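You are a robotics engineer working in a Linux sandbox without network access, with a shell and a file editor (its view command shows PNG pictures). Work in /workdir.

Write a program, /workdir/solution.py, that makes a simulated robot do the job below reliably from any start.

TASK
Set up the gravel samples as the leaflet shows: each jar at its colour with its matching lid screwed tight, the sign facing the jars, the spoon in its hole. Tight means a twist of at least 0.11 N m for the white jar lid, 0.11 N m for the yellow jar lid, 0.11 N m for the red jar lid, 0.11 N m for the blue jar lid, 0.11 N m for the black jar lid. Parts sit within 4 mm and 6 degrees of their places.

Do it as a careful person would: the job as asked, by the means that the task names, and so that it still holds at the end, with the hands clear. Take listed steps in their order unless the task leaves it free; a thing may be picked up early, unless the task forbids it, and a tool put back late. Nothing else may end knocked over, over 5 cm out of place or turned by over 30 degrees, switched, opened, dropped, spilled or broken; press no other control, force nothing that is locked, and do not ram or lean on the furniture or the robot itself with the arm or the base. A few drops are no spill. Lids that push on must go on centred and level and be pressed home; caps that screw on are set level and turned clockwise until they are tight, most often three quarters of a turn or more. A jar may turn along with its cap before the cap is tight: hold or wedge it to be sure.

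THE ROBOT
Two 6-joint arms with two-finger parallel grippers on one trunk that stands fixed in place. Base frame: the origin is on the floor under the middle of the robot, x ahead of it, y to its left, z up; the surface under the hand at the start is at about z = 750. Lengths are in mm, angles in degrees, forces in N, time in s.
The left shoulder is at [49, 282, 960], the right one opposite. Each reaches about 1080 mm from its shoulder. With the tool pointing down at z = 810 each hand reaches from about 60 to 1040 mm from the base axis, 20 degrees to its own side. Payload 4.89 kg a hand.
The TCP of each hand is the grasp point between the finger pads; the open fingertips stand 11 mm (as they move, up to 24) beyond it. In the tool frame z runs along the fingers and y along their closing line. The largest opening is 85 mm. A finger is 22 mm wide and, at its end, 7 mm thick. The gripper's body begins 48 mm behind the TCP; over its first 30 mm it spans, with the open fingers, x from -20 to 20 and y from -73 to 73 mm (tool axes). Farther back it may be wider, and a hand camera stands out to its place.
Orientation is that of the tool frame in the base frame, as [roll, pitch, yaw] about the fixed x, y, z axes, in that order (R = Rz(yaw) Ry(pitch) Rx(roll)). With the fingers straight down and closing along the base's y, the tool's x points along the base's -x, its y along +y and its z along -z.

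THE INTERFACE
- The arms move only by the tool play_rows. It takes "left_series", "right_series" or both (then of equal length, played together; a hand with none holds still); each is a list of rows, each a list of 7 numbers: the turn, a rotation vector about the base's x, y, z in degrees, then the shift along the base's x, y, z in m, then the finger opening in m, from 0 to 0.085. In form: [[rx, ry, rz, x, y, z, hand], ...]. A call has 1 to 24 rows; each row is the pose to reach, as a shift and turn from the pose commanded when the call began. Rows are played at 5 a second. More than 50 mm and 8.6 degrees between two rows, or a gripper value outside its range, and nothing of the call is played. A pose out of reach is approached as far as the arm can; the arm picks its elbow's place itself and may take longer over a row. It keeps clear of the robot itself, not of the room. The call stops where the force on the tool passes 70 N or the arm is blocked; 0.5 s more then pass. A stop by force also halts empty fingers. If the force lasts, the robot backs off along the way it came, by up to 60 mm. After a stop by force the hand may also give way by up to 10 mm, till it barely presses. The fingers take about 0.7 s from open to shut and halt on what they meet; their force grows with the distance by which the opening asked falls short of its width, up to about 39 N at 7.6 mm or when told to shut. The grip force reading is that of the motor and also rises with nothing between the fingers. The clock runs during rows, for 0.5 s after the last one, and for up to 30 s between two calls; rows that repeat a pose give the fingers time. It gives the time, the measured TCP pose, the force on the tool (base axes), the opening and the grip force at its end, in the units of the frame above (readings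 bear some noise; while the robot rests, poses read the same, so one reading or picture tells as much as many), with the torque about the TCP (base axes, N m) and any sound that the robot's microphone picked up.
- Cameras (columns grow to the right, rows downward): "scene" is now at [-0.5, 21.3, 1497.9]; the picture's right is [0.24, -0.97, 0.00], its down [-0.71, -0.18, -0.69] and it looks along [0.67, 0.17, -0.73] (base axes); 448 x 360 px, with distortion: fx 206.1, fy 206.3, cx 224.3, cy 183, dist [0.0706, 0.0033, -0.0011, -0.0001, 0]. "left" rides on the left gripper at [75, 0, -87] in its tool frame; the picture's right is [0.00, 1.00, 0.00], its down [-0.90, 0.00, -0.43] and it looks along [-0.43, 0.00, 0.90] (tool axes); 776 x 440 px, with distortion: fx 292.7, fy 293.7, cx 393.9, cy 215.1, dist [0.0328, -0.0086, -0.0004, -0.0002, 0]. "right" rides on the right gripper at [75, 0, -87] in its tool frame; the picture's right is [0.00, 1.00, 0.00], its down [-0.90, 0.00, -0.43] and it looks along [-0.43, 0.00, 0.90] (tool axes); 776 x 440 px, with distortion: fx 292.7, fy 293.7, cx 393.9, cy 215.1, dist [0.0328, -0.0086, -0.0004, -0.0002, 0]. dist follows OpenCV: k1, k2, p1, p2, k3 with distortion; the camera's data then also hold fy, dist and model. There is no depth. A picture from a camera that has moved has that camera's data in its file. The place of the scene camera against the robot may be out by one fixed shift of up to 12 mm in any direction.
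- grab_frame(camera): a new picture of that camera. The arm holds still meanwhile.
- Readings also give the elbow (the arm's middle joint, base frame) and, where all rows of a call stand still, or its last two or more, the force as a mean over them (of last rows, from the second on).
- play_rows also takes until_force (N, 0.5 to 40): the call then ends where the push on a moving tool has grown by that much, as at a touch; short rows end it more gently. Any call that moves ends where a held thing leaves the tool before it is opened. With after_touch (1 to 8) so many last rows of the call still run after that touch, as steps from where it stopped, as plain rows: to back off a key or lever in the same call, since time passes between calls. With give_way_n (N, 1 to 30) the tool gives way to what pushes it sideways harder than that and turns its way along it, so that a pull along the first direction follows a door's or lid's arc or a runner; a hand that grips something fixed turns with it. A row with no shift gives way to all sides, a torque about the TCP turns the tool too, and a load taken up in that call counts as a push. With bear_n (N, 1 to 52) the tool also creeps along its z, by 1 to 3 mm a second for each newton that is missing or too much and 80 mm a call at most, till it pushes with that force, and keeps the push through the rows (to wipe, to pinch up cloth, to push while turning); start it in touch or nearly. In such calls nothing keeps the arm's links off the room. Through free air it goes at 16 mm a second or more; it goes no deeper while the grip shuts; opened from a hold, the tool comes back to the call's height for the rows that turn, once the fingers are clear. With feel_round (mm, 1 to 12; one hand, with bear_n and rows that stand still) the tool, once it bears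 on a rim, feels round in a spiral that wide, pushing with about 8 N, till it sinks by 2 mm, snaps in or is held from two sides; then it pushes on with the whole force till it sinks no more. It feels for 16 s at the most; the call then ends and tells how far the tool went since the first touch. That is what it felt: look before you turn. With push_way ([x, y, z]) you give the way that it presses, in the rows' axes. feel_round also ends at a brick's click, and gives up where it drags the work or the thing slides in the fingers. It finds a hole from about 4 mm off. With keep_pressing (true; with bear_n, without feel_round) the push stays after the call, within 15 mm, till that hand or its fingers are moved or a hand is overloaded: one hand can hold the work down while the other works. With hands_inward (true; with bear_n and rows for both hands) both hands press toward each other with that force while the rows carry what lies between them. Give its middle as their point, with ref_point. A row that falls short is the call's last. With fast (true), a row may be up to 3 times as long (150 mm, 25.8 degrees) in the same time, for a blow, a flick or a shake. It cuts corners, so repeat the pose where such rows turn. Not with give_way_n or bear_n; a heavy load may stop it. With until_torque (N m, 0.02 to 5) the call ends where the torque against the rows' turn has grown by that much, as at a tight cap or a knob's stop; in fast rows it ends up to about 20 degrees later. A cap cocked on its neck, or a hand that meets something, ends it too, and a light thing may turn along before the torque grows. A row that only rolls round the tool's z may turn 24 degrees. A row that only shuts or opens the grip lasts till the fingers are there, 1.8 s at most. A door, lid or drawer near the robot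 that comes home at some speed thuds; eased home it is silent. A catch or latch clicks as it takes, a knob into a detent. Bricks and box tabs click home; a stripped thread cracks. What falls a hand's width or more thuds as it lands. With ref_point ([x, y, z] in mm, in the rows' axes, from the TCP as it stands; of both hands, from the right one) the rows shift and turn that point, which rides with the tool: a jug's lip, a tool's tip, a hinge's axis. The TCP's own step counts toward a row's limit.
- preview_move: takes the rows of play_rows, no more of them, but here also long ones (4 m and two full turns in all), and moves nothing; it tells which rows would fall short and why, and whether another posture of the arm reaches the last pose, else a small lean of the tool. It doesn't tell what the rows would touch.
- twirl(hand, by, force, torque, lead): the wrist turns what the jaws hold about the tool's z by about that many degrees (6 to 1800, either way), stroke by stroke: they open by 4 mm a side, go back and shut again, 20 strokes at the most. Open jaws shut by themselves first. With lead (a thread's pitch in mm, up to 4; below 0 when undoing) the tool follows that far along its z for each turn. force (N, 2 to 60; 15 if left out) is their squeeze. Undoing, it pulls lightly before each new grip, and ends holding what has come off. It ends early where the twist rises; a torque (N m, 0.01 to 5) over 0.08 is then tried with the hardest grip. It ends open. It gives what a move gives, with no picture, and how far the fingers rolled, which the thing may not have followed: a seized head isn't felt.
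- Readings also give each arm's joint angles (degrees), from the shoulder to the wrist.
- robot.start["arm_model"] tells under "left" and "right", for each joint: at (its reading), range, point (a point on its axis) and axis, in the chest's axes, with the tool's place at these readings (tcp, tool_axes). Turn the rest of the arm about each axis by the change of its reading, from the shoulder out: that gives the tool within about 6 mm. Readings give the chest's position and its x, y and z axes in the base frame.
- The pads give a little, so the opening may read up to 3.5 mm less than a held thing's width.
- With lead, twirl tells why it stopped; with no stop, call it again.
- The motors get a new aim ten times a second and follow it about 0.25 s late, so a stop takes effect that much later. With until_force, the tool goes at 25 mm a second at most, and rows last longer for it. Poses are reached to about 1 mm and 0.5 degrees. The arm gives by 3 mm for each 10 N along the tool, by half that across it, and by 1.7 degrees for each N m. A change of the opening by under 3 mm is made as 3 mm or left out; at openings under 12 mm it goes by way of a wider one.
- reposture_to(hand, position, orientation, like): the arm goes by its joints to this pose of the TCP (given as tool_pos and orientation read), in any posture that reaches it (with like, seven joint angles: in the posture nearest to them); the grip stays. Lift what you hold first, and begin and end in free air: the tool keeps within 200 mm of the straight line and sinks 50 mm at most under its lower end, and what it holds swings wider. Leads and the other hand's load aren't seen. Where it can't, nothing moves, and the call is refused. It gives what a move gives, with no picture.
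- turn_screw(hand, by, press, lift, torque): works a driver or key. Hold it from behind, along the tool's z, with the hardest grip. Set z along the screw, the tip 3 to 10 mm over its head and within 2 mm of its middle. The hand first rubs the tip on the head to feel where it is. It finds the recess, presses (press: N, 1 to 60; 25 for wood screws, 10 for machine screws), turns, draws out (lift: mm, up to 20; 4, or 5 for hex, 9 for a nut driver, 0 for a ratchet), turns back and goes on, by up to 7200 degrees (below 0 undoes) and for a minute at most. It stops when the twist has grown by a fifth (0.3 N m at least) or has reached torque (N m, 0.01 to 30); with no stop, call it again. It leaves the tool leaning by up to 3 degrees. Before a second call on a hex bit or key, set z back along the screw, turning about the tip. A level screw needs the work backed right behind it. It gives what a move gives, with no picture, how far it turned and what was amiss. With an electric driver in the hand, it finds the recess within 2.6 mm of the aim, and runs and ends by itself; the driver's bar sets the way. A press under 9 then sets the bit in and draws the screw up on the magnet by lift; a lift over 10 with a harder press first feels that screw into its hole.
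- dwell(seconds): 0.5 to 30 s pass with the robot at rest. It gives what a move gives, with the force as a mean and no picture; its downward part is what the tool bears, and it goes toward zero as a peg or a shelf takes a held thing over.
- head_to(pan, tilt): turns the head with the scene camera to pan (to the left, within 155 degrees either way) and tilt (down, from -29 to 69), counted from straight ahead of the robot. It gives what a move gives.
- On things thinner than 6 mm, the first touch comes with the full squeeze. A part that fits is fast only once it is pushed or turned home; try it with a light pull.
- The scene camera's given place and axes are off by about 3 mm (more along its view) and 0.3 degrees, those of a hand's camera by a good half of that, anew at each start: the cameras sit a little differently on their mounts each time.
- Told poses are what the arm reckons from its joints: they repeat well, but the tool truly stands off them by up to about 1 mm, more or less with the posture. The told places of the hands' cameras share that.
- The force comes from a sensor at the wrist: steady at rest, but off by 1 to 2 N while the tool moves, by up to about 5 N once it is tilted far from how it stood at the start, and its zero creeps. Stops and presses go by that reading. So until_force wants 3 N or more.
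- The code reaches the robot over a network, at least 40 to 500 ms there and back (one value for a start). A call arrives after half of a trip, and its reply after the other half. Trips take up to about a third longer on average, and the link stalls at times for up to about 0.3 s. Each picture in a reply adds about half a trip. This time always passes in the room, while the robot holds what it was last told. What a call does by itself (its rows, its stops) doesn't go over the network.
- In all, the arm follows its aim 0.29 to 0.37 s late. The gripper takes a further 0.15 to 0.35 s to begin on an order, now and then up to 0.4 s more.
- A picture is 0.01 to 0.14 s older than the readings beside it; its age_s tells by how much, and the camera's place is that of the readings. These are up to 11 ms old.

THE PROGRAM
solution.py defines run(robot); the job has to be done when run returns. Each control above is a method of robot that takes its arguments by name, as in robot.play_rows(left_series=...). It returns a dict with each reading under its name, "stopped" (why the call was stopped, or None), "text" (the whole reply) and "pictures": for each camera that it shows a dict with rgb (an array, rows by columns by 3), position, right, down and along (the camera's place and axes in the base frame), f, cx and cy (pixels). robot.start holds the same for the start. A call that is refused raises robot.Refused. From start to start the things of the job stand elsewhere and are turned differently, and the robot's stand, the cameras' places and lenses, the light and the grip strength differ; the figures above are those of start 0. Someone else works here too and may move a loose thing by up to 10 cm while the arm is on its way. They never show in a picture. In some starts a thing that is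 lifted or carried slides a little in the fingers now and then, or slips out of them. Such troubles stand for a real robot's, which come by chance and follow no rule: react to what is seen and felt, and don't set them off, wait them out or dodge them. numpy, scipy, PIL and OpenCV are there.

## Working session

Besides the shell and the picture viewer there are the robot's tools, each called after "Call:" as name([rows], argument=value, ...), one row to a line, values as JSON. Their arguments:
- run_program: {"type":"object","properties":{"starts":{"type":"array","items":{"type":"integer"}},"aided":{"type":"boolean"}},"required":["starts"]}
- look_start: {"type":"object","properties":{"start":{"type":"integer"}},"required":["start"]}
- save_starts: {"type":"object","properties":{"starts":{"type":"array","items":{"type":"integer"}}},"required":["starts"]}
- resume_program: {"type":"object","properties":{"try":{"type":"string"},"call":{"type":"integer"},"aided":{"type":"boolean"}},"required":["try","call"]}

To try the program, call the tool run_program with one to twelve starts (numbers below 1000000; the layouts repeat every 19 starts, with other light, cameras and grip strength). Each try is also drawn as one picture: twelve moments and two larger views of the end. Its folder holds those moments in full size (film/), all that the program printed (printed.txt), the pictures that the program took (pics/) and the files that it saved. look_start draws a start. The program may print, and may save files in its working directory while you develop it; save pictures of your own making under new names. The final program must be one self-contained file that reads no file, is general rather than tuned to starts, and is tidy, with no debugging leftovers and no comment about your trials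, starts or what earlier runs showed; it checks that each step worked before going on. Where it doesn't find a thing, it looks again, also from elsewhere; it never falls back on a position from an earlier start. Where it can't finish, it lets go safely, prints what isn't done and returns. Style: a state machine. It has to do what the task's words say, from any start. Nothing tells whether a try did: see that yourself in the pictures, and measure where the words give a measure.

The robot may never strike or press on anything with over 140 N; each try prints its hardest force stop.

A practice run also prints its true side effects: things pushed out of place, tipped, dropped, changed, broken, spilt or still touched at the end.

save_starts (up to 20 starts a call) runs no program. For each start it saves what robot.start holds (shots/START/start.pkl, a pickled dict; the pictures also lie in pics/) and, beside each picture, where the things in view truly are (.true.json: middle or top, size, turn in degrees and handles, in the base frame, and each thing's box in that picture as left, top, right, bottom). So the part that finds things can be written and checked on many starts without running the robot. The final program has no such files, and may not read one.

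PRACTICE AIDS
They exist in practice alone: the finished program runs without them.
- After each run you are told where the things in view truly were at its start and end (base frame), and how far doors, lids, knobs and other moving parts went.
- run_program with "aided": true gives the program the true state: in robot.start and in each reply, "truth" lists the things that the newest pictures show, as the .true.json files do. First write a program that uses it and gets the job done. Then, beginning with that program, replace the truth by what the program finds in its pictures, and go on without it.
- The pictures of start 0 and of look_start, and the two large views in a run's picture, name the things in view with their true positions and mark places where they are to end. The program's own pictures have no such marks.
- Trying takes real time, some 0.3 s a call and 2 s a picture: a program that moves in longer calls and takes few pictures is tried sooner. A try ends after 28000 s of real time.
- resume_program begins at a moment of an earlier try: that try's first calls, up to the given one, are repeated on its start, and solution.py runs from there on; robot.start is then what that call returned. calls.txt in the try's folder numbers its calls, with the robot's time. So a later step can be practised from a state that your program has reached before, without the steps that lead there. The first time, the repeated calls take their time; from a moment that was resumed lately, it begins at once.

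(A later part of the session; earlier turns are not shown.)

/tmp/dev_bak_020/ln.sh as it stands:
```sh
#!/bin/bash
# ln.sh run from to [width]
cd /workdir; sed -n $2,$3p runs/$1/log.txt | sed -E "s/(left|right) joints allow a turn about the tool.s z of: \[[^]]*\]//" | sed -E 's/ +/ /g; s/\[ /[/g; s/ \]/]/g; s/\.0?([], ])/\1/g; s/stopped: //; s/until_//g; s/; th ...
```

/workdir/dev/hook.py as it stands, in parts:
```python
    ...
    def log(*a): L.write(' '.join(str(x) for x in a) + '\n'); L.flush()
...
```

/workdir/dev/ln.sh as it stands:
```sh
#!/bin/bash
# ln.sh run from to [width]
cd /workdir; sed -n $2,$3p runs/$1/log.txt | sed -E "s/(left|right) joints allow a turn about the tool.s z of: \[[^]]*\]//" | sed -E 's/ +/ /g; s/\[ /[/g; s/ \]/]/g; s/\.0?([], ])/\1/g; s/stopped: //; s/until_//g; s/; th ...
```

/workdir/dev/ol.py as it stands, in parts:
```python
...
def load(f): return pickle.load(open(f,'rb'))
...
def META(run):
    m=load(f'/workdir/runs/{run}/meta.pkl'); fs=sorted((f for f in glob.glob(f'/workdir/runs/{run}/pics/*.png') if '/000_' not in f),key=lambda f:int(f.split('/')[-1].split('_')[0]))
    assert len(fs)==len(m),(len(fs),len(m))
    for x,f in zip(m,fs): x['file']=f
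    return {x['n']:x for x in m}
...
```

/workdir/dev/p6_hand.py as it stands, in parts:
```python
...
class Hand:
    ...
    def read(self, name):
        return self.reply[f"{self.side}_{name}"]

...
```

```bash
cd /workdir && grep -n -E 'passed|70 N|overload' runs/020_start21/log.txt | cut -c1-420; for r in runs/020_*; do echo "#### $r"; grep -n -E '^!!|MOVED' $r/log.txt | grep -v 'MOVED wooden' | cut -c1-160; done
```

```text
480:  290 t716.5 r 17r [  -0.   -0. -280.    0.    0.    0.   22.] {'bear_n': 35, 'until_torque': 0.135} > [ 670.6 -143.5  855.7] [180.    0.   80.1] F [-1.1 -0.2  1.5] M [0.02, 0.05, 0.0] w 18.5 0.1 stops so far: 1, the hardest at 70 N stopped in row 17 (right hand): the force on the tool passed its limit at 70 N (the readings are from after the stop); the commanded pose is now the measured one
481:  291 t718.5 r 13r [ -0.  -0. -40.   0.   0.   0.  22.] {'bear_n': 50, 'until_torque': 0.18} > [ 672.2 -143.6  854.7] [179.9  -0.1  78.8] F [ 0.7 -0.2  2.8] M [-0.02, -0.01, 0.01] w 31.1 0.1 stops so far: 1, the hardest at 70 N stopped in row 6 (right hand): the torque grew by the amount asked; the commanded pose is now the measured one
482:  292 t719.9 r 2r [ 0.   0.   0.   0.   0.  10.4 22. ]  > [ 672.2 -143.6  864.2] [179.9  -0.1  78.8] F [-0.1 -0.1 -0.7] M [0.0, 0.0, -0.02] w 22.1 0.1 stops so far: 1, the hardest at 70 N
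483:  293 t722.2 r 6r [ 0.  0.  0.  0.  0. 50. 22.]  > [ 672.  -143.5  914.1] [179.9  -0.1  78.8] F [ 0.6  0.2 -0.7] M [-0.03, 0.09, -0.01] w 22.1 0.1 stops so far: 1, the hardest at 70 N
489:  295 t724.7 l 3r [-0.1 -0.1 12.  27.5 58.  -0.4 85. ]  > [ 526.6   -7.6 1009.3] [-180.    39.9  167.7] F [-0.2 -1.8  0.2] M [0.21, -0.06, 0.11] w 85.1 0.0 stops so far: 1, the hardest at 70 N
491:  296 t728.8 r 15r [ -35.4  -22.5   83.9  104.1 -122.3    6.9   85. ]  > [ 776.3 -266.3  921. ] [-179.9   38.1  166.3] F [-0.4  0.7  0.8] M [-0.07, 0.08, -0.12] w 85.1 0.1 stops so far: 1, the hardest at 70 N
493:  298 t732.1 r 8r [  0.1   0.1  50.    9.5 -48.4   0.   85. ]  > [ 785.5 -315.1  921. ] [ 179.4   38.1 -143.9] F [ 0.7  0.6 -0.3] M [-0.04, 0.17, 0.03] w 85.1 0.0 stops so far: 1, the hardest at 70 N
497:  300 t745.1 r 10r [-35.7  17.   52.9  50.4  36.9  -5.   32. ]  > [ 836.1 -277.5  916.3] [-179.8   -0.3  -88.5] F [-0.7  0.1 -0.4] M [-0.04, -0.11, 0.0] w 32.5 0.0 stops so far: 1, the hardest at 70 N
498:  301 t748.2 r 10r [  0.3   0.2  -0.2  -0.2  -0.7 -48.3  32. ] {'until_force': 5} > [ 836.3 -278.4  867.8] [179.8   0.4 -88.6] F [-0.5  0.2  0.1] M [-0.03, -0.08, 0.02] w 32.5 0.0 stops so far: 1, the hardest at 70 N
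499:  302 t749.6 r 2r [ 0.   0.   0.   0.  -0.5  0.  32. ]  > [ 836.3 -278.5  867.8] [179.8   0.3 -88.6] F [-0.3  0.   0.3] M [-0.01, -0.05, 0.01] w 32.5 0.0 stops so far: 1, the hardest at 70 N
500:  303 t751.9 r 3r [0. 0. 0. 0. 0. 0. 0.]  > [ 836.4 -278.5  867.8] [179.9   0.3 -88.6] F [0.  0.2 0.3] M [-0.05, -0.13, -0.01] w 2.8 32.6 stops so far: 1, the hardest at 70 N
501:  304 t753.7 r 4r [ 0.  0.  0.  0.  0. 25.  0.]  > [ 836.3 -278.6  893.3] [179.8   0.3 -88.6] F [ 0.   0.5 -1.4] M [-0.08, -0.01, -0.01] w 2.8 32.6 stops so far: 1, the hardest at 70 N
503:  305 t758.1 r 17r [  -0.3   -0.2   -1.5 -128.1  232.5   66.5    0. ]  > [707.7 -45.9 958.8] [180.    0.  -90.2] F [-0.2  0.1 -0.2] M [-0.03, -0.03, 0.0] w 2.8 32.2 stops so far: 1, the hardest at 70 N
511:  308 t763.2 r 12r [  0.3  -0.4   0.1  -0.8  -2.  -54.4   0. ] {'until_force': 5} > [707.3 -48.1 904.7] [-179.5   -0.1  -90.2] F [-0.4  0.1 -1.1] M [-0.03, -0.07, 0.01] w 2.8 32.8 stops so far: 1, the hardest at 70 N
512:  309 t764.7 r 2r [ 0.   0.   0.  -0.6  0.7  0.   0. ]  > [706.3 -48.1 904.7] [-179.5   -0.1  -90.2] F [ 0.4 -0.3 -0.9] M [0.01, 0.06, 0.0] w 2.8 32.2 stops so far: 1, the hardest at 70 N
513:  310 t766.2 r 2r [0.  0.  0.  0.2 0.7 0.  0. ]  > [706.2 -47.  904.6] [-179.5   -0.1  -90.2] F [ 0.1 -0.6 -1. ] M [0.07, 0.0, 0.0] w 2.8 32.4 stops so far: 1, the hardest at 70 N
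514:  311 t771.0 r 20r [  0.   0.   0.   0.   0. -39.   0.] {'until_force': 4} > [706.5 -47.  872.3] [-179.5    0.1  -90.1] F [-0.3  0.   0.7] M [0.07, -0.02, 0.02] w 2.8 32.8 stops so far: 1, the hardest at 70 N stopped in row 20 (right hand): TOUCH; the commanded pose now lies on the row's line, as far along as the tool got
516:  312 t773.4 r 3r [ 0.   0.   0.   0.   0.   0.  11.8]  > [706.5 -47.  872.2] [-179.5    0.1  -90.1] F [ 0.2  0.3 -0.1] M [-0.06, 0.03, 0.01] w 12.0 0.0 stops so far: 1, the hardest at 70 N
517:  313 t776.0 r 8r [ 0.   0.   0.   0.   0.  80.  11.8]  > [706.6 -47.3 952.4] [-179.5    0.1  -90.1] F [-0.6  0.2 -1.6] M [-0.04, -0.08, -0.02] w 12.0 0.0 stops so far: 1, the hardest at 70 N
522:  315 t779.1 r 6r [ 24.4  -6.1 -29.3 -29.5 -53.2  -2.4  85. ]  > [ 677.5 -100.2  949.7] [-179.8   24.9 -120. ] F [ 0.5  0.7 -0.7] M [-0.03, 0.11, 0.05] w 85.1 0.0 stops so far: 1, the hardest at 70 N
527:  317 t782.4 r 6r [-24.3   6.8  29.3  31.1  52.2 -32.   32. ]  > [708.1 -47.5 918.1] [179.6   0.1 -90.5] F [-0.6 -0.2 -0.2] M [0.02, -0.1, 0.0] w 32.5 0.1 stops so far: 1, the hardest at 70 N
528:  318 t785.4 r 10r [ -0.1  -0.4   0.2   0.5  -0.5 -48.4  32. ] {'until_force': 5} > [708.4 -48.1 869.2] [-180.     0.1  -90.1] F [ 0.3  0.  -0.1] M [-0.01, 0.03, 0.02] w 32.5 0.0 stops so far: 1, the hardest at 70 N
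529:  319 t787.6 r 3r [0. 0. 0. 0. 0. 0. 0.]  > [708.  -48.2 869.3] [179.8   0.1 -90.1] F [-1.6 -0.8 -0.5] M [0.12, 0.16, 0.02] w 2.8 32.4 stops so far: 1, the hardest at 70 N
530:  320 t789.5 r 4r [ 0.  0.  0.  0.  0. 25.  0.]  > [708.9 -48.2 894.2] [-179.9    0.1  -90.1] F [-0.4  0.2 -0.5] M [-0.04, -0.07, -0.01] w 2.8 32.5 stops so far: 1, the hardest at 70 N
532:  321 t792.4 r 9r [-0.1  0.1 -0.  -0.6  0.6 65.4  0. ]  > [708.  -48.3 959.9] [180.    0.1 -90.1] F [-0.6  0.3 -0.6] M [-0.06, -0.08, 0.0] w 2.8 32.9 stops so far: 1, the hardest at 70 N
534:  322 t794.1 l 3r [ -0.   -0.1 -11.8  12.6  35.7  -0.4  85. ]  > [ 539.6   28.6 1009. ] [179.7  39.9 155.5] F [ 0.3 -1.8  0.7] M [0.24, 0.04, 0.1] w 85.1 0.0 stops so far: 1, the hardest at 70 N
541:  325 t799.3 r 13r [ -0.1  -0.1  -0.1  -0.6  -0.3 -57.3   0. ] {'until_force': 5} > [707.6 -47.8 902.2] [180.    0.1 -90.1] F [-0.4  0.3 -0.9] M [-0.07, -0.05, 0.01] w 2.8 32.2 stops so far: 1, the hardest at 70 N
542:  326 t800.8 r 2r [ 0.   0.   0.   0.  -0.8  0.   0. ]  > [707.6 -48.9 902.3] [180.    0.1 -90.1] F [-0.1  0.3 -0.7] M [-0.06, 0.0, 0.0] w 2.8 32.3 stops so far: 1, the hardest at 70 N
543:  327 t805.5 r 20r [  0.   0.   0.   0.   0. -39.   0.] {'until_force': 4} > [707.5 -48.8 869.5] [180.    0.1 -90.1] F [-0.1 -0.4 -0.1] M [0.08, -0.01, 0.03] w 2.8 32.9 stops so far: 1, the hardest at 70 N stopped in row 19 (right hand): TOUCH; the commanded pose now lies on the row's line, as far along as the tool got
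545:  328 t807.8 r 3r [ 0.   0.   0.   0.   0.   0.  11.8]  > [707.5 -48.7 869.5] [180.   -0.4 -90.1] F [-0.3  0.1 -0.5] M [-0.02, -0.03, 0.0] w 12.0 0.1 stops so far: 1, the hardest at 70 N
546:  329 t810.5 r 8r [ 0.   0.   0.   0.   0.  80.  11.8]  > [707.5 -48.9 950. ] [180.   -0.4 -90.1] F [-0.1 -0.2 -0.8] M [0.02, -0.02, -0.02] w 12.0 0.2 stops so far: 1, the hardest at 70 N
548:  330 t812.3 l 3r [ -0.3  -0.   12.3 -13.2 -38.2  -0.1  85. ]  > [ 526.2  -10.  1008.9] [179.7  40.2 167.8] F [ 0.3 -1.3  0.8] M [0.18, 0.08, 0.04] w 85.1 0.0 stops so far: 1, the hardest at 70 N
553:  332 t814.8 l 3r [ -0.2   0.3 -12.   12.4 -69.    0.   85. ]  > [ 538.2  -79.5 1008.4] [-179.8   39.6  156.1] F [ 0.2 -1.7  0.1] M [0.2, 0.0, 0.09] w 85.1 0.0 stops so far: 1, the hardest at 70 N
555:  333 t819.0 r 15r [  27.1  -34.6  -99.3   63.6 -316.9  -29.    85. ]  > [ 770.7 -366.1  920.8] [180.   38.3 166.1] F [-0.4 -0.1  0.6] M [0.01, 0.07, -0.04] w 85.1 0.0 stops so far: 1, the hardest at 70 N
557:  335 t822.3 r 8r [ -0.1   0.3  50.2  10.1 -48.6   0.2  85. ]  > [ 781.  -414.6  921.2] [ 179.8   38.1 -143.9] F [ 0.3  0.7 -0.2] M [-0.04, 0.11, -0.01] w 85.1 0.1 stops so far: 1, the hardest at 70 N
561:  337 t826.7 r 12r [-35.3  17.7  51.9  48.5  34.9 -22.2  36. ]  > [ 829.3 -379.7  898.3] [-180.    -0.1  -89.8] F [-0.1  0.3 -0.5] M [-0.05, -0.01, 0.01] w 35.6 0.1 stops so far: 1, the hardest at 70 N
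562:  338 t829.8 r 10r [  0.1   0.   -0.1   0.2  -0.  -47.3  36. ] {'until_force': 5} > [ 829.6 -379.8  851. ] [-180.    -0.1  -89.8] F [-0.4  0.2  0. ] M [-0.04, -0.06, 0.0] w 35.6 0.0 stops so far: 1, the hardest at 70 N
563:  339 t832.1 r 3r [0. 0. 0. 0. 0. 0. 0.]  > [ 829.5 -379.7  851. ] [-180.    -0.1  -89.8] F [-0.8  0.2  0.1] M [-0.02, 0.0, 0.0] w 8.1 38.0 stops so far: 1, the hardest at 70 N
564:  340 t834.0 r 4r [ 0.  0.  0.  0.  0. 25.  0.]  > [ 829.4 -379.7  876.6] [-180.    -0.1  -89.8] F [-0.2  0.8 -1.2] M [-0.12, -0.04, -0.01] w 8.1 38.0 stops so far: 1, the hardest at 70 N
566:  341 t838.7 r 18r [   0.1    0.    -0.2 -121.6  225.    66.4    0. ]  > [ 708.  -154.3  942.6] [-179.8    0.3  -90.3] F [-0.1  0.7  0.3] M [-0.11, 0.0, 0.0] w 8.1 38.0 stops so far: 1, the hardest at 70 N
574:  344 t843.7 r 12r [ -1.5   0.5   0.2  -0.9   0.1 -55.3   0. ] {'until_force': 5} > [ 707.3 -154.3  887.5] [179.5  -1.4 -89.8] F [ 0.2  0.  -0.2] M [-0.01, 0.02, 0.02] w 8.1 37.7 stops so far: 1, the hardest at 70 N
575:  345 t848.6 r 20r [  0.   0.   0.   0.   0. -39.   0.] {'until_force': 4} > [ 707.5 -154.3  855.1] [179.5  -1.4 -89.8] F [-0.1 -0.3 -0.1] M [0.03, -0.04, 0.0] w 8.1 37.6 stops so far: 1, the hardest at 70 N stopped in row 19 (right hand): TOUCH; the commanded pose now lies on the row's line, as far along as the tool got
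577:  346 t850.7 r 3r [ 0.   0.   0.   0.   0.   0.  17.8]  > [ 707.5 -154.3  855.1] [179.5  -1.4 -89.8] F [-0.2  0.1 -0.3] M [-0.04, -0.02, 0.01] w 17.6 0.0 stops so far: 1, the hardest at 70 N
578:  347 t853.5 r 8r [ 0.   0.   0.   0.   0.  80.  17.8]  > [ 707.3 -154.3  935. ] [179.5  -1.4 -89.8] F [ 0.   0.2 -0.8] M [-0.05, -0.01, -0.02] w 17.6 0.1 stops so far: 1, the hardest at 70 N
585:  349 t858.0 l 13r [  8.4  39.   23.    1.8 499.6  -5.4  85. ]  > [ 540.3  420.6 1002.7] [-179.9    0.1  179.8] F [-0.2 -0.6  1. ] M [0.09, -0.04, -0.02] w 85.1 0.1 stops so far: 1, the hardest at 70 N
586:  350 t861.3 r 11r [  34.8  -22.7  -62.8 -124.3   64.6   28.1   85. ]  > [582.7 -89.7 962.9] [-180.    37.7 -155.5] F [0.4 0.9 0.2] M [-0.08, 0.13, -0.05] w 85.1 0.1 stops so far: 1, the hardest at 70 N
588:  352 t864.2 r 6r [  0.   -0.3 -39.6  -5.7  70.1   0.2  85. ]  > [577.3 -19.7 963. ] [179.8  38.4 165. ] F [-0.4 -0.1  0.8] M [0.03, 0.05, -0.06] w 85.1 0.0 stops so far: 1, the hardest at 70 N
603:  354 t869.6 r 10r [   4.8   38.2   14.4  -37.3 -400.2   40.    85. ]  > [ 540.1 -419.9 1003.2] [ 180.    -0.1 -179.8] F [-0.4 -0.2 -0.4] M [0.01, -0.05, -0.01] w 85.1 0.0 stops so far: 1, the hardest at 70 N
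605:  355 t873.0 l 11r [  -4.2  -39.8  -11.3  -12.9 -430.     6.2   85. ]  > [ 527.    -9.3 1009.4] [-179.6   39.9  168.4] F [ 0.7 -1.4  0.3] M [0.2, 0.07, 0.05] w 85.1 0.0 stops so far: 1, the hardest at 70 N
610:  357 t876.8 r 10r [ 13.2 -22.7  58.8 136.7 319.5 -53.2  85. ]  > [ 676.7 -100.2  949.8] [-179.7   25.  -120. ] F [0.7 0.4 0.2] M [-0.06, 0.15, 0.06] w 85.1 0.1 stops so far: 1, the hardest at 70 N
616:  359 t880.9 l 11r [  4.4  39.7  11.3  13.  429.4  -6.4  85. ]  > [ 540.   420.4 1003.2] [179.9   0.  179.8] F [ 0.7 -0.2  0.7] M [0.02, 0.1, -0.03] w 85.1 0.0 stops so far: 1, the hardest at 70 N
617:  360 t883.2 r 6r [  9.1  -9.6 -34.7 -93.6   9.   13.3  85. ]  > [583.  -91.5 963.9] [ 179.9   38.  -155.2] F [ 0.6  0.6 -0.3] M [-0.05, 0.14, -0.03] w 85.1 0.0 stops so far: 1, the hardest at 70 N
619:  362 t886.1 r 6r [ -0.1  -0.  -39.9  -6.   70.5  -0.8  85. ]  > [577.2 -21.1 962.3] [-180.    37.8  165.2] F [-0.4  0.2  0.7] M [-0.01, 0.05, -0.08] w 85.1 0.0 stops so far: 1, the hardest at 70 N
634:  364 t891.6 r 10r [   4.9   37.6   14.3  -37.2 -398.8   40.7   85. ]  > [ 539.7 -420.1 1003.4] [179.9   0.4 179.8] F [ 0.2  0.5 -0.4] M [-0.08, 0.04, -0.01] w 85.1 0.1 stops so far: 1, the hardest at 70 N
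636:  365 t894.9 l 11r [  -4.4  -39.8  -11.4  -12.7 -429.7    5.7   85. ]  > [ 527.1  -10.  1008.1] [-180.    40.1  168. ] F [ 0.6 -1.   0.2] M [0.12, 0.05, 0.0] w 85.1 0.1 stops so far: 1, the hardest at 70 N
641:  367 t898.8 r 10r [ 12.7 -22.4  59.2 137.3 319.7 -53.4  85. ]  > [ 677.  -100.5  949.9] [ 180.    24.6 -120.1] F [ 0.6  0.8 -0.7] M [-0.06, 0.1, 0.05] w 85.1 0.0 stops so far: 1, the hardest at 70 N
646:  369 t902.1 r 6r [-24.    6.5  29.4  31.4  53.2 -33.5  32. ]  > [708.9 -46.8 916.1] [179.9   0.  -89.9] F [-0.2 -0.2 -0.1] M [0.0, -0.04, 0.01] w 31.6 0.1 stops so far: 1, the hardest at 70 N
647:  370 t905.1 r 10r [ -0.   -0.1  -0.3  -0.5  -0.5 -47.7  32. ] {'until_force': 5} > [708.5 -46.7 868.9] [-179.8    0.   -90.4] F [-0.1  0.1 -0.1] M [-0.04, -0.02, 0.02] w 31.6 0.0 stops so far: 1, the hardest at 70 N
648:  371 t906.6 r 2r [ 0.   0.   0.  -0.4 -0.5  0.  32. ]  > [708.1 -47.8 868.2] [-179.7    0.   -90.4] F [ 0.  -0.2  0.3] M [0.01, 0.0, 0.01] w 31.6 0.1 stops so far: 1, the hardest at 70 N
649:  372 t908.0 r 2r [ 0.   0.   0.  -0.2  0.4  0.  32. ]  > [707.  -47.8 868.4] [-179.7    0.   -90.4] F [0.4 0.2 0.2] M [-0.05, 0.05, 0.01] w 31.6 0.1 stops so far: 1, the hardest at 70 N
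650:  373 t909.5 r 2r [ 0.   0.   0.   0.7  0.4  0.  32. ]  > [708.3 -46.9 868.4] [-179.8    0.   -90.4] F [ 0.2  0.1 -0.2] M [-0.04, 0.0, 0.0] w 31.6 0.0 stops so far: 1, the hardest at 70 N
651:  374 t911.7 r 3r [0. 0. 0. 0. 0. 0. 0.]  > [707.9 -46.9 868.4] [-180.     0.   -90.3] F [-2.   0.8  0.5] M [-0.09, 0.11, 0.12] w 3.1 32.4 stops so far: 1, the hardest at 70 N
652:  375 t913.6 r 4r [ 0.  0.  0.  0.  0. 25.  0.]  > [708.  -47.  893.8] [-179.7    0.   -90.5] F [-0.5 -0.1 -1.1] M [0.0, -0.07, -0.01] w 2.8 31.7 stops so far: 1, the hardest at 70 N
654:  376 t916.4 r 9r [ 0.   0.3  0.5 -0.6 -0.3 66.2  0. ]  > [707.6 -47.1 959.9] [179.8   0.1 -89.9] F [-0.2  0.5 -0.5] M [-0.08, -0.03, 0.01] w 2.8 32.5 stops so far: 1, the hardest at 70 N
656:  377 t918.5 l 5r [  0.    0.1 -24.   31.3  71.5   0.8  85. ]  > [ 558.4   61.9 1009.4] [179.7  40.1 143.7] F [ 0.3 -1.5  0. ] M [0.19, -0.02, 0.04] w 85.1 0.1 stops so far: 1, the hardest at 70 N
663:  380 t923.8 r 13r [ -0.3  -0.2   0.   -1.4   1.7 -58.1   0. ] {'until_force': 5} > [706.4 -45.3 901.9] [-179.8   -0.3  -90. ] F [ 0.7  0.1 -0.5] M [-0.03, 0.09, 0.0] w 2.8 32.3 stops so far: 1, the hardest at 70 N
664:  381 t925.3 r 2r [ 0.   0.   0.  -0.4  0.   0.   0. ]  > [706.4 -45.3 902.1] [-179.8   -0.3  -90. ] F [ 0.3  0.  -0.7] M [-0.01, 0.04, 0.0] w 2.8 32.0 stops so far: 1, the hardest at 70 N
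665:  382 t926.9 r 2r [ 0.   0.   0.  -0.4  0.   0.   0. ]  > [705.7 -45.2 902. ] [-179.8   -0.3  -90. ] F [ 0.3 -0.3 -0.7] M [0.02, 0.03, 0.01] w 2.8 32.6 stops so far: 1, the hardest at 70 N
666:  383 t931.8 r 20r [  0.   0.   0.   0.   0. -39.   0.] {'until_force': 4} > [706.3 -45.5 868.6] [-179.8   -0.1  -90. ] F [0.4 0.4 0.8] M [0.08, 0.0, 0.01] w 2.8 32.9 stops so far: 1, the hardest at 70 N stopped in row 20 (right hand): TOUCH; the commanded pose now lies on the row's line, as far along as the tool got
668:  384 t933.9 r 3r [ 0.   0.   0.   0.   0.   0.  11.8]  > [705.3 -45.5 868.4] [-179.8   -0.1  -90. ] F [0.2 0.  0.3] M [-0.02, 0.02, 0.02] w 12.0 0.0 stops so far: 1, the hardest at 70 N
669:  385 t936.6 r 8r [ 0.   0.   0.   0.   0.  80.  11.8]  > [705.2 -45.6 948.7] [-179.8   -0.1  -90. ] F [ 0.1  0.5 -0.1] M [-0.09, 0.0, -0.01] w 12.0 0.1 stops so far: 1, the hardest at 70 N
671:  386 t938.3 l 3r [ -0.1   0.2  12.  -21.3 -34.1  -0.5  85. ]  > [ 537.3   27.8 1009.4] [179.8  40.  155.7] F [ 1.  -1.3  0.6] M [0.2, 0.12, 0.01] w 85.1 0.1 stops so far: 1, the hardest at 70 N
677:  388 t942.2 l 10r [  8.3  39.4  23.2   2.7 392.3  -6.4  85. ]  > [ 539.2  420.4 1002.7] [-179.9    0.  -179.7] F [ 0.  -0.3  0.5] M [0.02, -0.02, -0.04] w 85.1 0.0 stops so far: 1, the hardest at 70 N
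678:  389 t945.4 r 11r [  34.   -21.4  -62.4 -122.4  -44.4   14.4   85. ]  > [583.6 -90.1 963. ] [ 179.8   37.9 -155. ] F [1.  0.7 0.2] M [-0.09, 0.21, -0.02] w 85.1 0.0 stops so far: 1, the hardest at 70 N
680:  391 t948.5 r 7r [ -0.2  -0.1 -40.2  -6.9  70.3   0.1  85. ]  > [575.5 -19.4 962.9] [179.9  38.3 164.8] F [-0.5 -0.1  0.5] M [0.01, 0.02, -0.06] w 85.1 0.0 stops so far: 1, the hardest at 70 N
696:  393 t952.9 l 4r [ 0.  0.  0.  0.  0.  1. 85.]  > [ 539.7  420.2 1003.6] [ 180.     0.  -179.7] F [ 0.5 -0.2  0.7] M [0.03, 0.06, -0.03] w 85.1 0.1 stops so far: 1, the hardest at 70 N
697:  394 t954.3 l 2r [-0.  -0.  -0.3  0.3 -0.1 -0.6 85. ]  > [ 539.9  420.2 1002.7] [180.    0.  179.8] F [ 0.5 -0.3  1.3] M [0.05, 0.06, -0.03] w 85.1 0.0 stops so far: 1, the hardest at 70 N
698:  395 t956.3 r 4r [ 0.  0.  0.  0.  0.  1. 85.]  > [576.6 -19.5 963.9] [179.9  38.3 164.8] F [-0.3 -0.9  0.6] M [0.1, 0.05, -0.01] w 85.1 0.1 stops so far: 1, the hardest at 70 N
699:  396 t959.3 r 10r [   5.    38.1   14.6  -36.6 -400.4   39.1   85. ]  > [ 539.2 -420.2 1003.5] [ 180.    -0.1 -179.8] F [-0.4  0.3 -0.4] M [-0.07, -0.06, 0.0] w 85.1 0.1 stops so far: 1, the hardest at 70 N
#### runs/020_start14
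#### runs/020_start15
560:!!  Trouble too many tries
#### runs/020_start16
#### runs/020_start17
503:   MOVED green sample spoon [778.0, -423.0, 806.0] -> [775.0, -423.0, 806.0] -89.0 -> -89.0 tilt 0
#### runs/020_start18
536:   MOVED gravel sign [705.0, -72.0, 820.0] -> [709.0, -72.0, 820.0] -90.0 -> -90.0 tilt 4
#### runs/020_start19
#### runs/020_start20
486:   MOVED green sample spoon [875.0, -404.0, 806.0] -> [872.0, -404.0, 806.0] -93.0 -> -93.0 tilt 1
487:   MOVED lid tray [805.0, -318.0, 760.0] -> [802.0, -317.0, 760.0] -93.0 -> -93.0 tilt 0
#### runs/020_start21
#### runs/020_start22
26:!!  Trouble the right hand was stopped: stopped in row 4 (right hand): the held thing left the tool; the commanded pose is now the measured one
472:   MOVED blue gravel jar [710.0, -67.0, 793.0] -> [713.0, -67.0, 793.0] -85.0 -> -78.0 tilt 0
772:!!  Trouble too many tries
#### runs/020_start23
#### runs/020_start24
159:!!  Trouble the fingers met something on the way down
175:!!  Trouble the fingers met something on the way down
505:   MOVED black gravel jar [666.0, -135.0, 793.0] -> [669.0, -135.0, 793.0] -90.0 -> -93.0 tilt 1
#### runs/020_start25
778:!!  Trouble too many tries
```

```bash
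cd /workdir && cat > dev/ends.py <<'E'
import sys,glob,pickle,numpy as np
np.set_printoptions(precision=0,suppress=True,linewidth=200)
def w(a): return (a+180)%360-180
for r in sys.argv[1:]:
    try: l=[x for x in open(r+'/log.txt') if x.startswith('END')][0]; m=pickle.load(open(r+'/meta.pkl','rb'))
    except Exception: print(r,'no END'); continue
    E=eval(l[4:])
    if not E: print(r,'no truth'); continue
    c,y,_=E['wooden sample stand']; a=np.radians(y); R=np.array([[np.cos(a),-np.sin(a)],[np.sin(a),np.cos(a)]])
    def loc(n,seat): return '%.0f,%.0f,%.0f t%d'%(*((np.array(E[n][0][:2])-c[:2])@R-seat),E[n][0][2],E[n][2])
    def tn(k):
        x=[x for x in m if x['state']=='align' and x['part']==k+' lid']
        if not x: return '-'
        T=x[-1]['truth']; L,J=f'{k} jar lid',f'{k} gravel jar'
        return '%d'%(540+w(T[L]['yaw']-T[J]['yaw']-E[L][1]+E[J][1]-540))+('' if E[L][0][2]==825 else '@%d'%E[L][0][2])
    print(r.split('/')[-1],'sign',loc('gravel sign',[0,32]),'spoon',loc('green sample spoon',[108,32]),'turns',*[tn(k) for k in 'white yellow red blue black'.split()])
E
python3 dev/ends.py runs/019* runs/020*; sed -i "s/s\/; the commanded pose.\*\/\/;/s\/; the commanded pose.*\/\/; s\/stops so far.*at [0-9]+ N \/\/; s\/stops so far.*\/\/;/" dev/ln.sh; dev/ln.sh 020_start21 470 481 200
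```

```text
019_start10 sign -1,0,820 t0 spoon 0,-0,810 t0 turns 541 540 540 540 541
019_start11 sign -0,-1,820 t0 spoon 0,-0,810 t0 turns 540 540 540 540 540
019_start12 sign -1,-0,820 t0 spoon 0,1,810 t0 turns 540 539 539 540 540
019_start13 sign 0,-1,820 t0 spoon 0,-0,810 t0 turns 540 540 538 540 539
019_start5 sign -1,0,820 t0 spoon 1,-0,810 t0 turns 540 540 540 540 540
019_start7 sign -1,-0,820 t0 spoon -1,1,810 t0 turns 540 540 540 540 539
019_start8 sign -2,-0,820 t0 spoon -1,1,810 t0 turns 540 540 540 539 540
019_start9 sign -1,-4,820 t4 spoon 0,-0,810 t0 turns 541 540 539 541 539
020_start14 sign 0,2,821 t2 spoon 0,-0,810 t0 turns 540 540 540 540 540
020_start15 sign -1,-4,820 t4 spoon 214,147,806 t0 turns 539 538 539 539 540
020_start16 sign -1,0,820 t0 spoon 0,-1,810 t0 turns 540 539 540 541 539
020_start17 sign -1,0,820 t0 spoon 0,1,810 t0 turns 540 540 539 540 540
020_start18 sign -1,-0,820 t0 spoon 0,1,810 t0 turns 542 539 540 539 540
020_start19 sign -0,2,821 t2 spoon 1,0,810 t0 turns 541 540 540 540 539
020_start20 sign -1,-2,821 t2 spoon 0,-0,810 t0 turns 540 540 539 539 539
020_start21 sign -2,0,820 t0 spoon 0,-0,810 t0 turns 539 540 540 539 539
020_start22 sign -1,-4,820 t4 spoon -1,1,810 t0 turns 540 540 540 540 539
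020_start23 sign -1,0,820 t0 spoon -1,2,810 t0 turns 540 519 540 541 539
020_start24 sign -1,0,820 t0 spoon 0,-0,810 t0 turns 540 540 539 540 539
020_start25 sign -1,4,820 t4 spoon -0,1,810 t0 turns 539 539 540 539 539
 281 t687 r 3r [0 0 0 0 0 0 53.6] > [668.2 -143.9 847.3] [179.9 0 -50.3] F [-0.8 -0.1 -0.5] M [0.01, -0.11, 0.01] w 53.5 0.1 
 282 t688.8 r 4r [0 0 0 0 0 28 53.6] > [668 -144 875.9] [-180 0 -50.3] F [-0.2 0.1 -1.2] M [-0.03, -0.04, -0.02] w 53.5 0 
== screw black lid call 282 t688.8
 283 t691.8 r 9r [-0 0 43.1 0.9 -0.6 -6.4 22] > [668.9 -145.1 869.5] [179.9 0 -7] F [-0.2 0.1 -0.6] M [-0.02, -0.03, 0.01] w 22.4 0.1 
 284 t694.1 r 10r [0 0 0 0 0 -19 22] {force: 4} > [669 -145.1 859.8] [179.9 0 -7] F [0.1 -0.2 0.9] M [0.02, 0.03, 0.01] w 22.4 0.1 row 7: TOUCH
 285 t698.6 r 17r [-0 -0 -280 0 0 0 22] {bear_n: 15, torque: 0.135} > [668.8 -144.2 857.2] [179.9 -0.2 72.9] F [-2.7 0.6 14.1] M [0.09, 0.04, 0.03] w 18.8 3.4 
 286 t699.9 r 2r [0 0 0 0 0 16.1 22] > [668.7 -144.5 866.5] [-180 -0.2 72.9] F [0 -0.2 -0.8] M [0.01, -0.01, 0] w 22.4 0 row 2: the held thing left the tool
 287 t705.4 r 22r [-0.1 -0.2 175.9 0.1 -0.1 1.9 22] > [668.6 -144 868.8] [179.8 -0.1 -111] F [0.1 0.7 -0.7] M [-0.11, 0.01, -0.02] w 22.4 0 
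 288 t709.2 r 14r [0.1 0 103.9 0.1 -0 1.1 22] > [668.7 -144.2 870] [180 0.1 -7.3] F [-0.7 -0.1 -0.6] M [0, -0.11, -0.01] w 22.4 0 
 289 t711.9 r 10r [0 0 0 0 0 -19.5 22] {force: 4} > [668.4 -144.1 857.5] [180 0.1 -7.3] F [-0.3 0.2 0.8] M [-0.05, -0.06, 0] w 22.4 0 row 9: TOUCH
 290 t716.5 r 17r [-0 -0 -280 0 0 0 22] {bear_n: 35, torque: 0.135} > [670.6 -143.5 855.7] [180 0 80.1] F [-1.1 -0.2 1.5] M [0.02, 0.05, 0] w 18.5 0.1 (the readings are from after the stop)
 291 t718.5 r 13r [-0 -0 -40 0 0 0 22] {bear_n: 50, torque: 0.18} > [672.2 -143.6 854.7] [179.9 -0.1 78.8] F [0.7 -0.2 2.8] M [-0.02, -0.01, 0.01] w 31.1 0.1 row 6: the torque grew by the amount asked
```

```bash
cd /workdir && n=$(grep -n '== align yellow lid' runs/020_start23/log.txt | head -1 | cut -d: -f1); dev/ln.sh 020_start23 $((n+3)) $((n+32)) 200; echo; grep -n ' l [0-9]*r' runs/020_start21/log.txt | awk -F: '$1<480' | tail -2 | cut -c1-200; dev/ln.sh 020_start21 484 489 200; python3 -c "
exec(open('dev/ol.py').read())
for n,x in META('020_start23').items():
    if x['part']=='yellow lid': print(n,x['state'],x['truth']['yellow jar lid']['yaw'],x['truth']['yellow gravel jar']['yaw'])
"
```

```text
 STAND met 0.97 [772.2 96.4 -90] err [-0.8 0.4 -0]
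 STAND met 0.50 [771.9 96.4 -90] err [-1.1 0.4 0]
 FIT yellow lid 1 met 0.94 [768.8 143.5 852.7] d [1 0.7 0.6] [-0 -0 0] err [0.8 0.5 -0.3] tilt 1
 FIT yellow jar 1 met 0.50 [767.5 144 793] d [0.4 1.7 -0] [-0 -0 -0] err [0.5 0 -0] tilt 0
== insert yellow lid call 208 t429.1
 209 t431.7 r 4r [-0.4 -0.2 19.6 -1.6 0.3 -5 30] {force: 5} > [766.4 144.2 865.1] [180 5.1 -70.1] F [0.4 0.1 -0.2] M [0.02, 0.03, 0.02] w 40.8 21 
 210 t434.8 r 12r [0 0 0 0 0 -23.5 30] {force: 4} > [766.1 144.2 847.2] [180 5.1 -70.1] F [0.1 0.4 0.9] M [0, 0.06, 0.01] w 40.8 20.8 row 12: TOUCH
== release yellow lid call 210 t434.8
 211 t436.4 r 3r [0 0 0 0 0 0 53.6] > [766.1 144.2 847.2] [180 5.1 -70.1] F [0.2 0 0.2] M [0.03, 0.02, 0.01] w 54 0.1 
 212 t438.1 r 4r [0 0 0 0 0 28 53.6] > [766.6 144.3 874.6] [180 5.1 -70.1] F [0.1 0.1 -1] M [0.02, 0, 0] w 54 0.1 
== screw yellow lid call 212 t438.1
 213 t440.4 l 7r [4 40.3 11.1 -46.3 238.7 -5.8 85] > [539.3 419.8 1003.1] [-179.9 0.1 180] F [0.2 -0.9 -0.4] M [0.13, 0.02, -0.01] w 85.2 0 
 214 t444.2 r 15r [35.2 -15 -83 -170.3 -75.4 134.3 85] > [596.2 68.4 1010.2] [179.7 39.7 -156.2] F [1.3 0.5 -2.1] M [0.03, 0.02, 0.07] w 85.2 0.1 
 215 t449.4 l 22r [-0.1 0.2 148.9 228.2 -275.8 -133.6 22] > [767.9 144.6 869.4] [179.9 0.1 -31.3] F [0.5 0.1 -0.7] M [0.01, 0.06, 0.03] w 22.4 0 
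 216 t450.6 l 2r [0 0 0 -0.3 -0.5 0 22] > [767.8 143.6 869.3] [179.9 0.1 -31.3] F [0.6 0 -1] M [-0.01, 0.08, 0.02] w 22.4 0 
 217 t451.9 l 2r [0 0 0 -0.2 0.3 0 22] > [767.9 143.7 869.4] [179.9 0.1 -31.3] F [0.7 0.1 -0.8] M [-0.02, 0.08, 0.01] w 22.4 0 
 218 t453.1 l 2r [0 0 0 -0.3 0.3 0 22] > [767.8 145.1 869.5] [179.9 0.1 -31.3] F [0.5 -0.1 -0.9] M [0.03, 0.06, 0.03] w 22.4 0.1 
 219 t455.4 l 10r [0 0 0 0 0 -19 22] {force: 4} > [767.1 144.6 859.9] [179.9 0.1 -31.3] F [0.5 0.1 0.4] M [0, 0.04, 0.03] w 22.4 0.1 row 8: TOUCH
 220 t459.6 l 17r [-0 -0 -280 0 0 0 22] {bear_n: 15, torque: 0.135} > [766.7 145.2 857.1] [-179.7 0 49] F [-5.1 1.8 14] M [0.08, 0.26, 0.05] w 24 2.6 
 221 t460.7 l 2r [0 0 0 0 0 16 22] > [767.3 144.8 866.2] [-179.9 0 48.9] F [0.5 0.1 -0.6] M [0, 0.06, 0] w 22.4 0.1 row 2: the held thing left the tool
 222 t465.9 l 22r [0.1 -0.1 176 0.1 -0.5 2.1 22] > [767.4 144.4 868.3] [179.9 -0.1 -135] F [0.4 0.3 -0.4] M [-0.04, 0.04, 0.01] w 22.4 0 
 223 t469.5 l 14r [-0 0 104 0.1 -0.3 1.2 22] > [767.1 144.4 869.2] [179.7 0 -31.2] F [0.4 0 -0.2] M [0.01, 0.05, 0] w 22.4 0.1 
 224 t470.8 l 2r [0 0 0 0.3 -0.3 0 22] > [768.1 143.6 869.5] [179.8 0 -31.3] F [0 0.2 -0.8] M [-0.03, -0.02, 0.02] w 22.4 0 
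 225 t472 l 2r [0 0 0 -0.5 0.3 0 22] > [767 143.5 869.3] [179.8 0 -31.3] F [0.5 -0.1 -0.8] M [0.03, 0.06, 0.03] w 22.4 0.1 
 226 t473.2 l 2r [0 0 0 0.4 0.4 0 22] > [768.1 144.6 869.1] [179.7 0 -31.3] F [0.5 -0.4 -0.9] M [0.05, 0.06, 0.03] w 22.4 0 
 227 t475.7 l 10r [0 0 0 0 0 -18.6 22] {force: 4} > [767.8 144.5 857.6] [179.8 0 -31.3] F [0.2 0.3 0.7] M [-0.03, 0.03, 0.04] w 22.4 0.1 row 9: TOUCH
 228 t479.9 l 17r [-0 -0 -280 0 0 0 22] {bear_n: 35, torque: 0.135} > [769.5 144.3 855.3] [-180 0.1 68.1] F [-0.6 -1 4.7] M [-0.02, 0.09, -0.02] w 22.8 0.2 row 17: the torque grew by the amount asked
 229 t481.5 l 13r [-0 -0 -40 0 0 0 22] {bear_n: 50, torque: 0.18} > [770.8 144 855.5] [-179.9 0.2 67.3] F [-2.4 0.6 4.3] M [0.02, 0.16, 0.01] w 23.2 1.2 row 5: the torque grew by the amount asked
 230 t482.8 l 2r [0 0 0 0 0 11.2 22] > [771.5 144.1 864.5] [-180 0.2 67.5] F [0.8 -0.2 -0.7] M [0.03, 0.11, 0.02] w 21.6 0.1 
 231 t484.8 l 6r [0 0 0 0 0 50 22] > [771.2 144 914.6] [-180 0.2 67.5] F [0.9 0.9 -0.7] M [-0.11, 0.13, 0.02] w 21.6 0.2 

392:  234 t577.5 l 3r [ -0.1  -0.1  -0.2   0.2 -47.4  -0.2  85. ]  > [ 499.1  -18.2 1008.3] [179.9  39.9 155.8] F [ 0.2 -1.2  0.4] M [0.18, 0.03, 0.05] w 85.1 0.0 
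444:  267 t657.1 l 3r [ -0.1  -0.1  -0.1   0.6 -47.9   0.6  85. ]  > [ 499.3  -65.6 1009.3] [179.9  39.9 155.8] F [ 0.5 -1.   0.4] M [0.14, 0.07, 0.0] w 85.1 0.1 
== check black lid call 293 t722.2
 294 look left
 STAND met 1.00 [676.3 -46.4 -90.1] err [1.3 1.6 -0.1]
 FIT black lid 2 met 0.91 [670.4 -142 824.9] d [-0.4 0.2 0.6] [-0 0 -0] err [0.4 1 -0.1] tilt 0
== choose black lid call 294 t722.2
 295 t724.7 l 3r [-0.1 -0.1 12 27.5 58 -0.4 85] > [526.6 -7.6 1009.3] [-180 39.9 167.7] F [-0.2 -1.8 0.2] M [0.21, -0.06, 0.11] w 85.1 0 
200 locate -89.0 -90.0
203 grasp -89.0 -90.0
207 align -30.0 -90.0
208 align -30.0 -90.0
232 check 164.0 -96.0
```

```bash
cd /workdir && grep -l -i crack runs/*/log.txt; grep -h -o -i -E '(heard|sound|click|thud)[^;]{0,60}' runs/0{19,20}*/log.txt | sort | uniq -c; for s in 23 16; do grep -n 'bear_n.: [1-5][05]' runs/020_start$s/log.txt | cut -d: -f1 | while read n; do dev/ln.sh 020_start$s $n $n 170; done | sed -E 's/ t[0-9.]+//; s/\[-0 -0 (-[0-9]+) 0 0 0 22\]/\1/; s/the torque grew.*/TORQ/; s/bear_n: //; s/torque: //'; done
```

```text
 186 l 17r -280 {15, 0.135} > [764 191.1 857.3] [179.8 0.1 52.5] F [-2 -2 13.9] M [-0.1, 0.28, 0.05] w 22 0.1 
 191 l 17r -280 {35, 0.135} > [766.6 190.5 855.3] [179.7 0.5 77.7] F [-0.8 0 4.1] M [-0.02, 0.1, -0.01] w 21.6 0.3 row 17: the tor
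 192 l 13r -40 {50, 0.18} > [767.4 190.1 855.6] [179.9 0.3 77.7] F [-2.1 0.6 4.9] M [-0.05, 0.15, 0.01] w 22 1.6 row 5: the torque
 220 l 17r -280 {15, 0.135} > [766.7 145.2 857.1] [-179.7 0 49] F [-5.1 1.8 14] M [0.08, 0.26, 0.05] w 24 2.6 
 228 l 17r -280 {35, 0.135} > [769.5 144.3 855.3] [-180 0.1 68.1] F [-0.6 -1 4.7] M [-0.02, 0.09, -0.02] w 22.8 0.2 row 17: the to
 229 l 13r -40 {50, 0.18} > [770.8 144 855.5] [-179.9 0.2 67.3] F [-2.4 0.6 4.3] M [0.02, 0.16, 0.01] w 23.2 1.2 row 5: the torque
 251 r 17r -280 {15, 0.135} > [768.1 97.8 856.9] [179.9 -0.4 87.4] F [-1.6 0.5 14] M [0.04, 0.06, 0.04] w 22.8 1 
 256 r 17r -280 {35, 0.135} > [769 96.8 855.1] [-179.9 -0.1 108.1] F [-1.2 -1.5 3.3] M [0.01, -0.01, 0] w 22.4 0.2 row 17: the tor
 257 r 13r -40 {50, 0.18} > [769.9 97.8 855.1] [179.8 -0.1 108.9] F [-2.7 -0.4 4.6] M [-0.03, 0.09, 0] w 22.8 2.2 row 5: the torque 
 278 r 17r -280 {15, 0.135} > [768.8 50.5 857.1] [-179.8 -0.2 84.7] F [-4.4 0.1 13.9] M [0.02, 0.13, 0.04] w 23.6 1.7 
 285 r 17r -280 {35, 0.135} > [770.6 49.6 855.2] [179.8 0 106.3] F [-1.3 -0.7 3.5] M [0.14, 0.09, -0.02] w 21.2 0.7 row 17: the torq
 286 r 13r -40 {50, 0.18} > [771.7 50.3 855.1] [179.8 -0.1 104.9] F [-2.5 -0.7 4.2] M [0.02, 0.15, 0] w 21.6 2 row 6: the torque g
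 312 r 17r -280 {15, 0.135} > [770.1 0.3 857] [180 0 81.3] F [-3.1 -0.3 14.1] M [0.17, 0.05, 0.05] w 22.4 1.6 
 317 r 17r -280 {35, 0.135} > [771 0.3 855.2] [179.8 0.1 101.6] F [-1.4 -0.7 3.9] M [0.16, 0.01, -0.03] w 22 1.1 row 17: the torqu
 318 r 13r -40 {50, 0.18} > [771.9 0.9 855.1] [180 0 100.8] F [-2.5 -1.3 4.8] M [0.07, 0.17, -0.04] w 22.4 1.6 row 6: the torque g
 159 r 17r -280 {15, 0.135} > [557.8 115.2 856.2] [-179.9 0.3 96.8] F [-4.9 0.4 12.9] M [-0.02, 0.2, 0.01] w 23.2 2 
 164 r 17r -280 {35, 0.135} > [559.8 115.8 854.6] [-179.9 -0.1 116.6] F [-0.2 0 2.5] M [-0.14, -0.12, -0.05] w 22 0 row 17: the to
 165 r 13r -40 {50, 0.18} > [561.9 116.7 854.3] [179.9 0.1 116.6] F [0.5 0.9 5.1] M [-0.15, 0.05, -0.05] w 22 0.1 row 5: the torqu
 190 r 17r -280 {15, 0.135} > [557.4 67.3 856.7] [179.9 0 93.2] F [-4.6 -3.3 14.5] M [-0.31, 0.19, 0.01] w 23.2 1.1 
 198 r 17r -280 {35, 0.135} > [559.9 67.4 854.6] [-179.9 0.2 114.5] F [0.7 1.3 2.2] M [-0.1, 0.01, -0.02] w 22.3 0.8 row 17: the t
 199 r 13r -40 {50, 0.18} > [560.1 67.5 855] [-179.8 0.2 114] F [-0.5 0.4 1.2] M [-0.07, -0.02, -0.01] w 16.1 1.3 row 5: the torqu
 223 r 17r -280 {15, 0.135} > [558.6 19.2 856.3] [179.9 0.3 89.8] F [-1.3 -3.1 12.9] M [-0.14, 0.04, 0.01] w 22.9 0.5 
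 228 r 17r -280 {35, 0.135} > [560.5 19.6 854.7] [-179.8 0.4 114.6] F [0 1.1 1.4] M [-0.13, -0.03, -0.01] w 22 0 row 17: the torqu
 229 r 13r -40 {50, 0.18} > [561.5 20.4 854.8] [179.9 0.3 115] F [-0.7 1.1 3] M [-0.12, 0.06, -0.02] w 13.6 0 row 5: the torque gr
 253 r 17r -280 {15, 0.135} > [558.6 -27.7 856.3] [180 -0.4 86.1] F [-3.5 1.8 13.8] M [-0.12, 0.09, 0.01] w 23.2 1.3 
 261 r 17r -280 {35, 0.135} > [561.8 -28.8 854.6] [179.6 -0.2 103.3] F [-0.9 -0.6 5.1] M [-0.13, -0.01, -0.03] w 22.3 0.6 row 17: 
 262 r 13r -40 {50, 0.18} > [564 -28 854.8] [180 -0.1 102.5] F [-0.4 0.3 4.7] M [-0.09, -0.07, -0.03] w 15.5 1.5 row 5: the torque
 292 r 17r -280 {15, 0.135} > [557.4 -75.6 856.3] [-180 -0.3 82] F [-3.4 -0.4 13.2] M [-0.21, 0.08, 0.01] w 22.9 1.2 
 297 r 17r -280 {35, 0.135} > [559.5 -75.5 854.5] [179.8 0.1 104.2] F [0.5 0.4 3.3] M [-0.1, 0.03, -0.02] w 22 0.5 row 17: the tor
 298 r 13r -40 {50, 0.18} > [561.5 -75 854.9] [180 0.2 103.9] F [-0.5 -0.1 5.5] M [-0.14, 0, -0.04] w 16.1 1.1 row 5: the torque g
```

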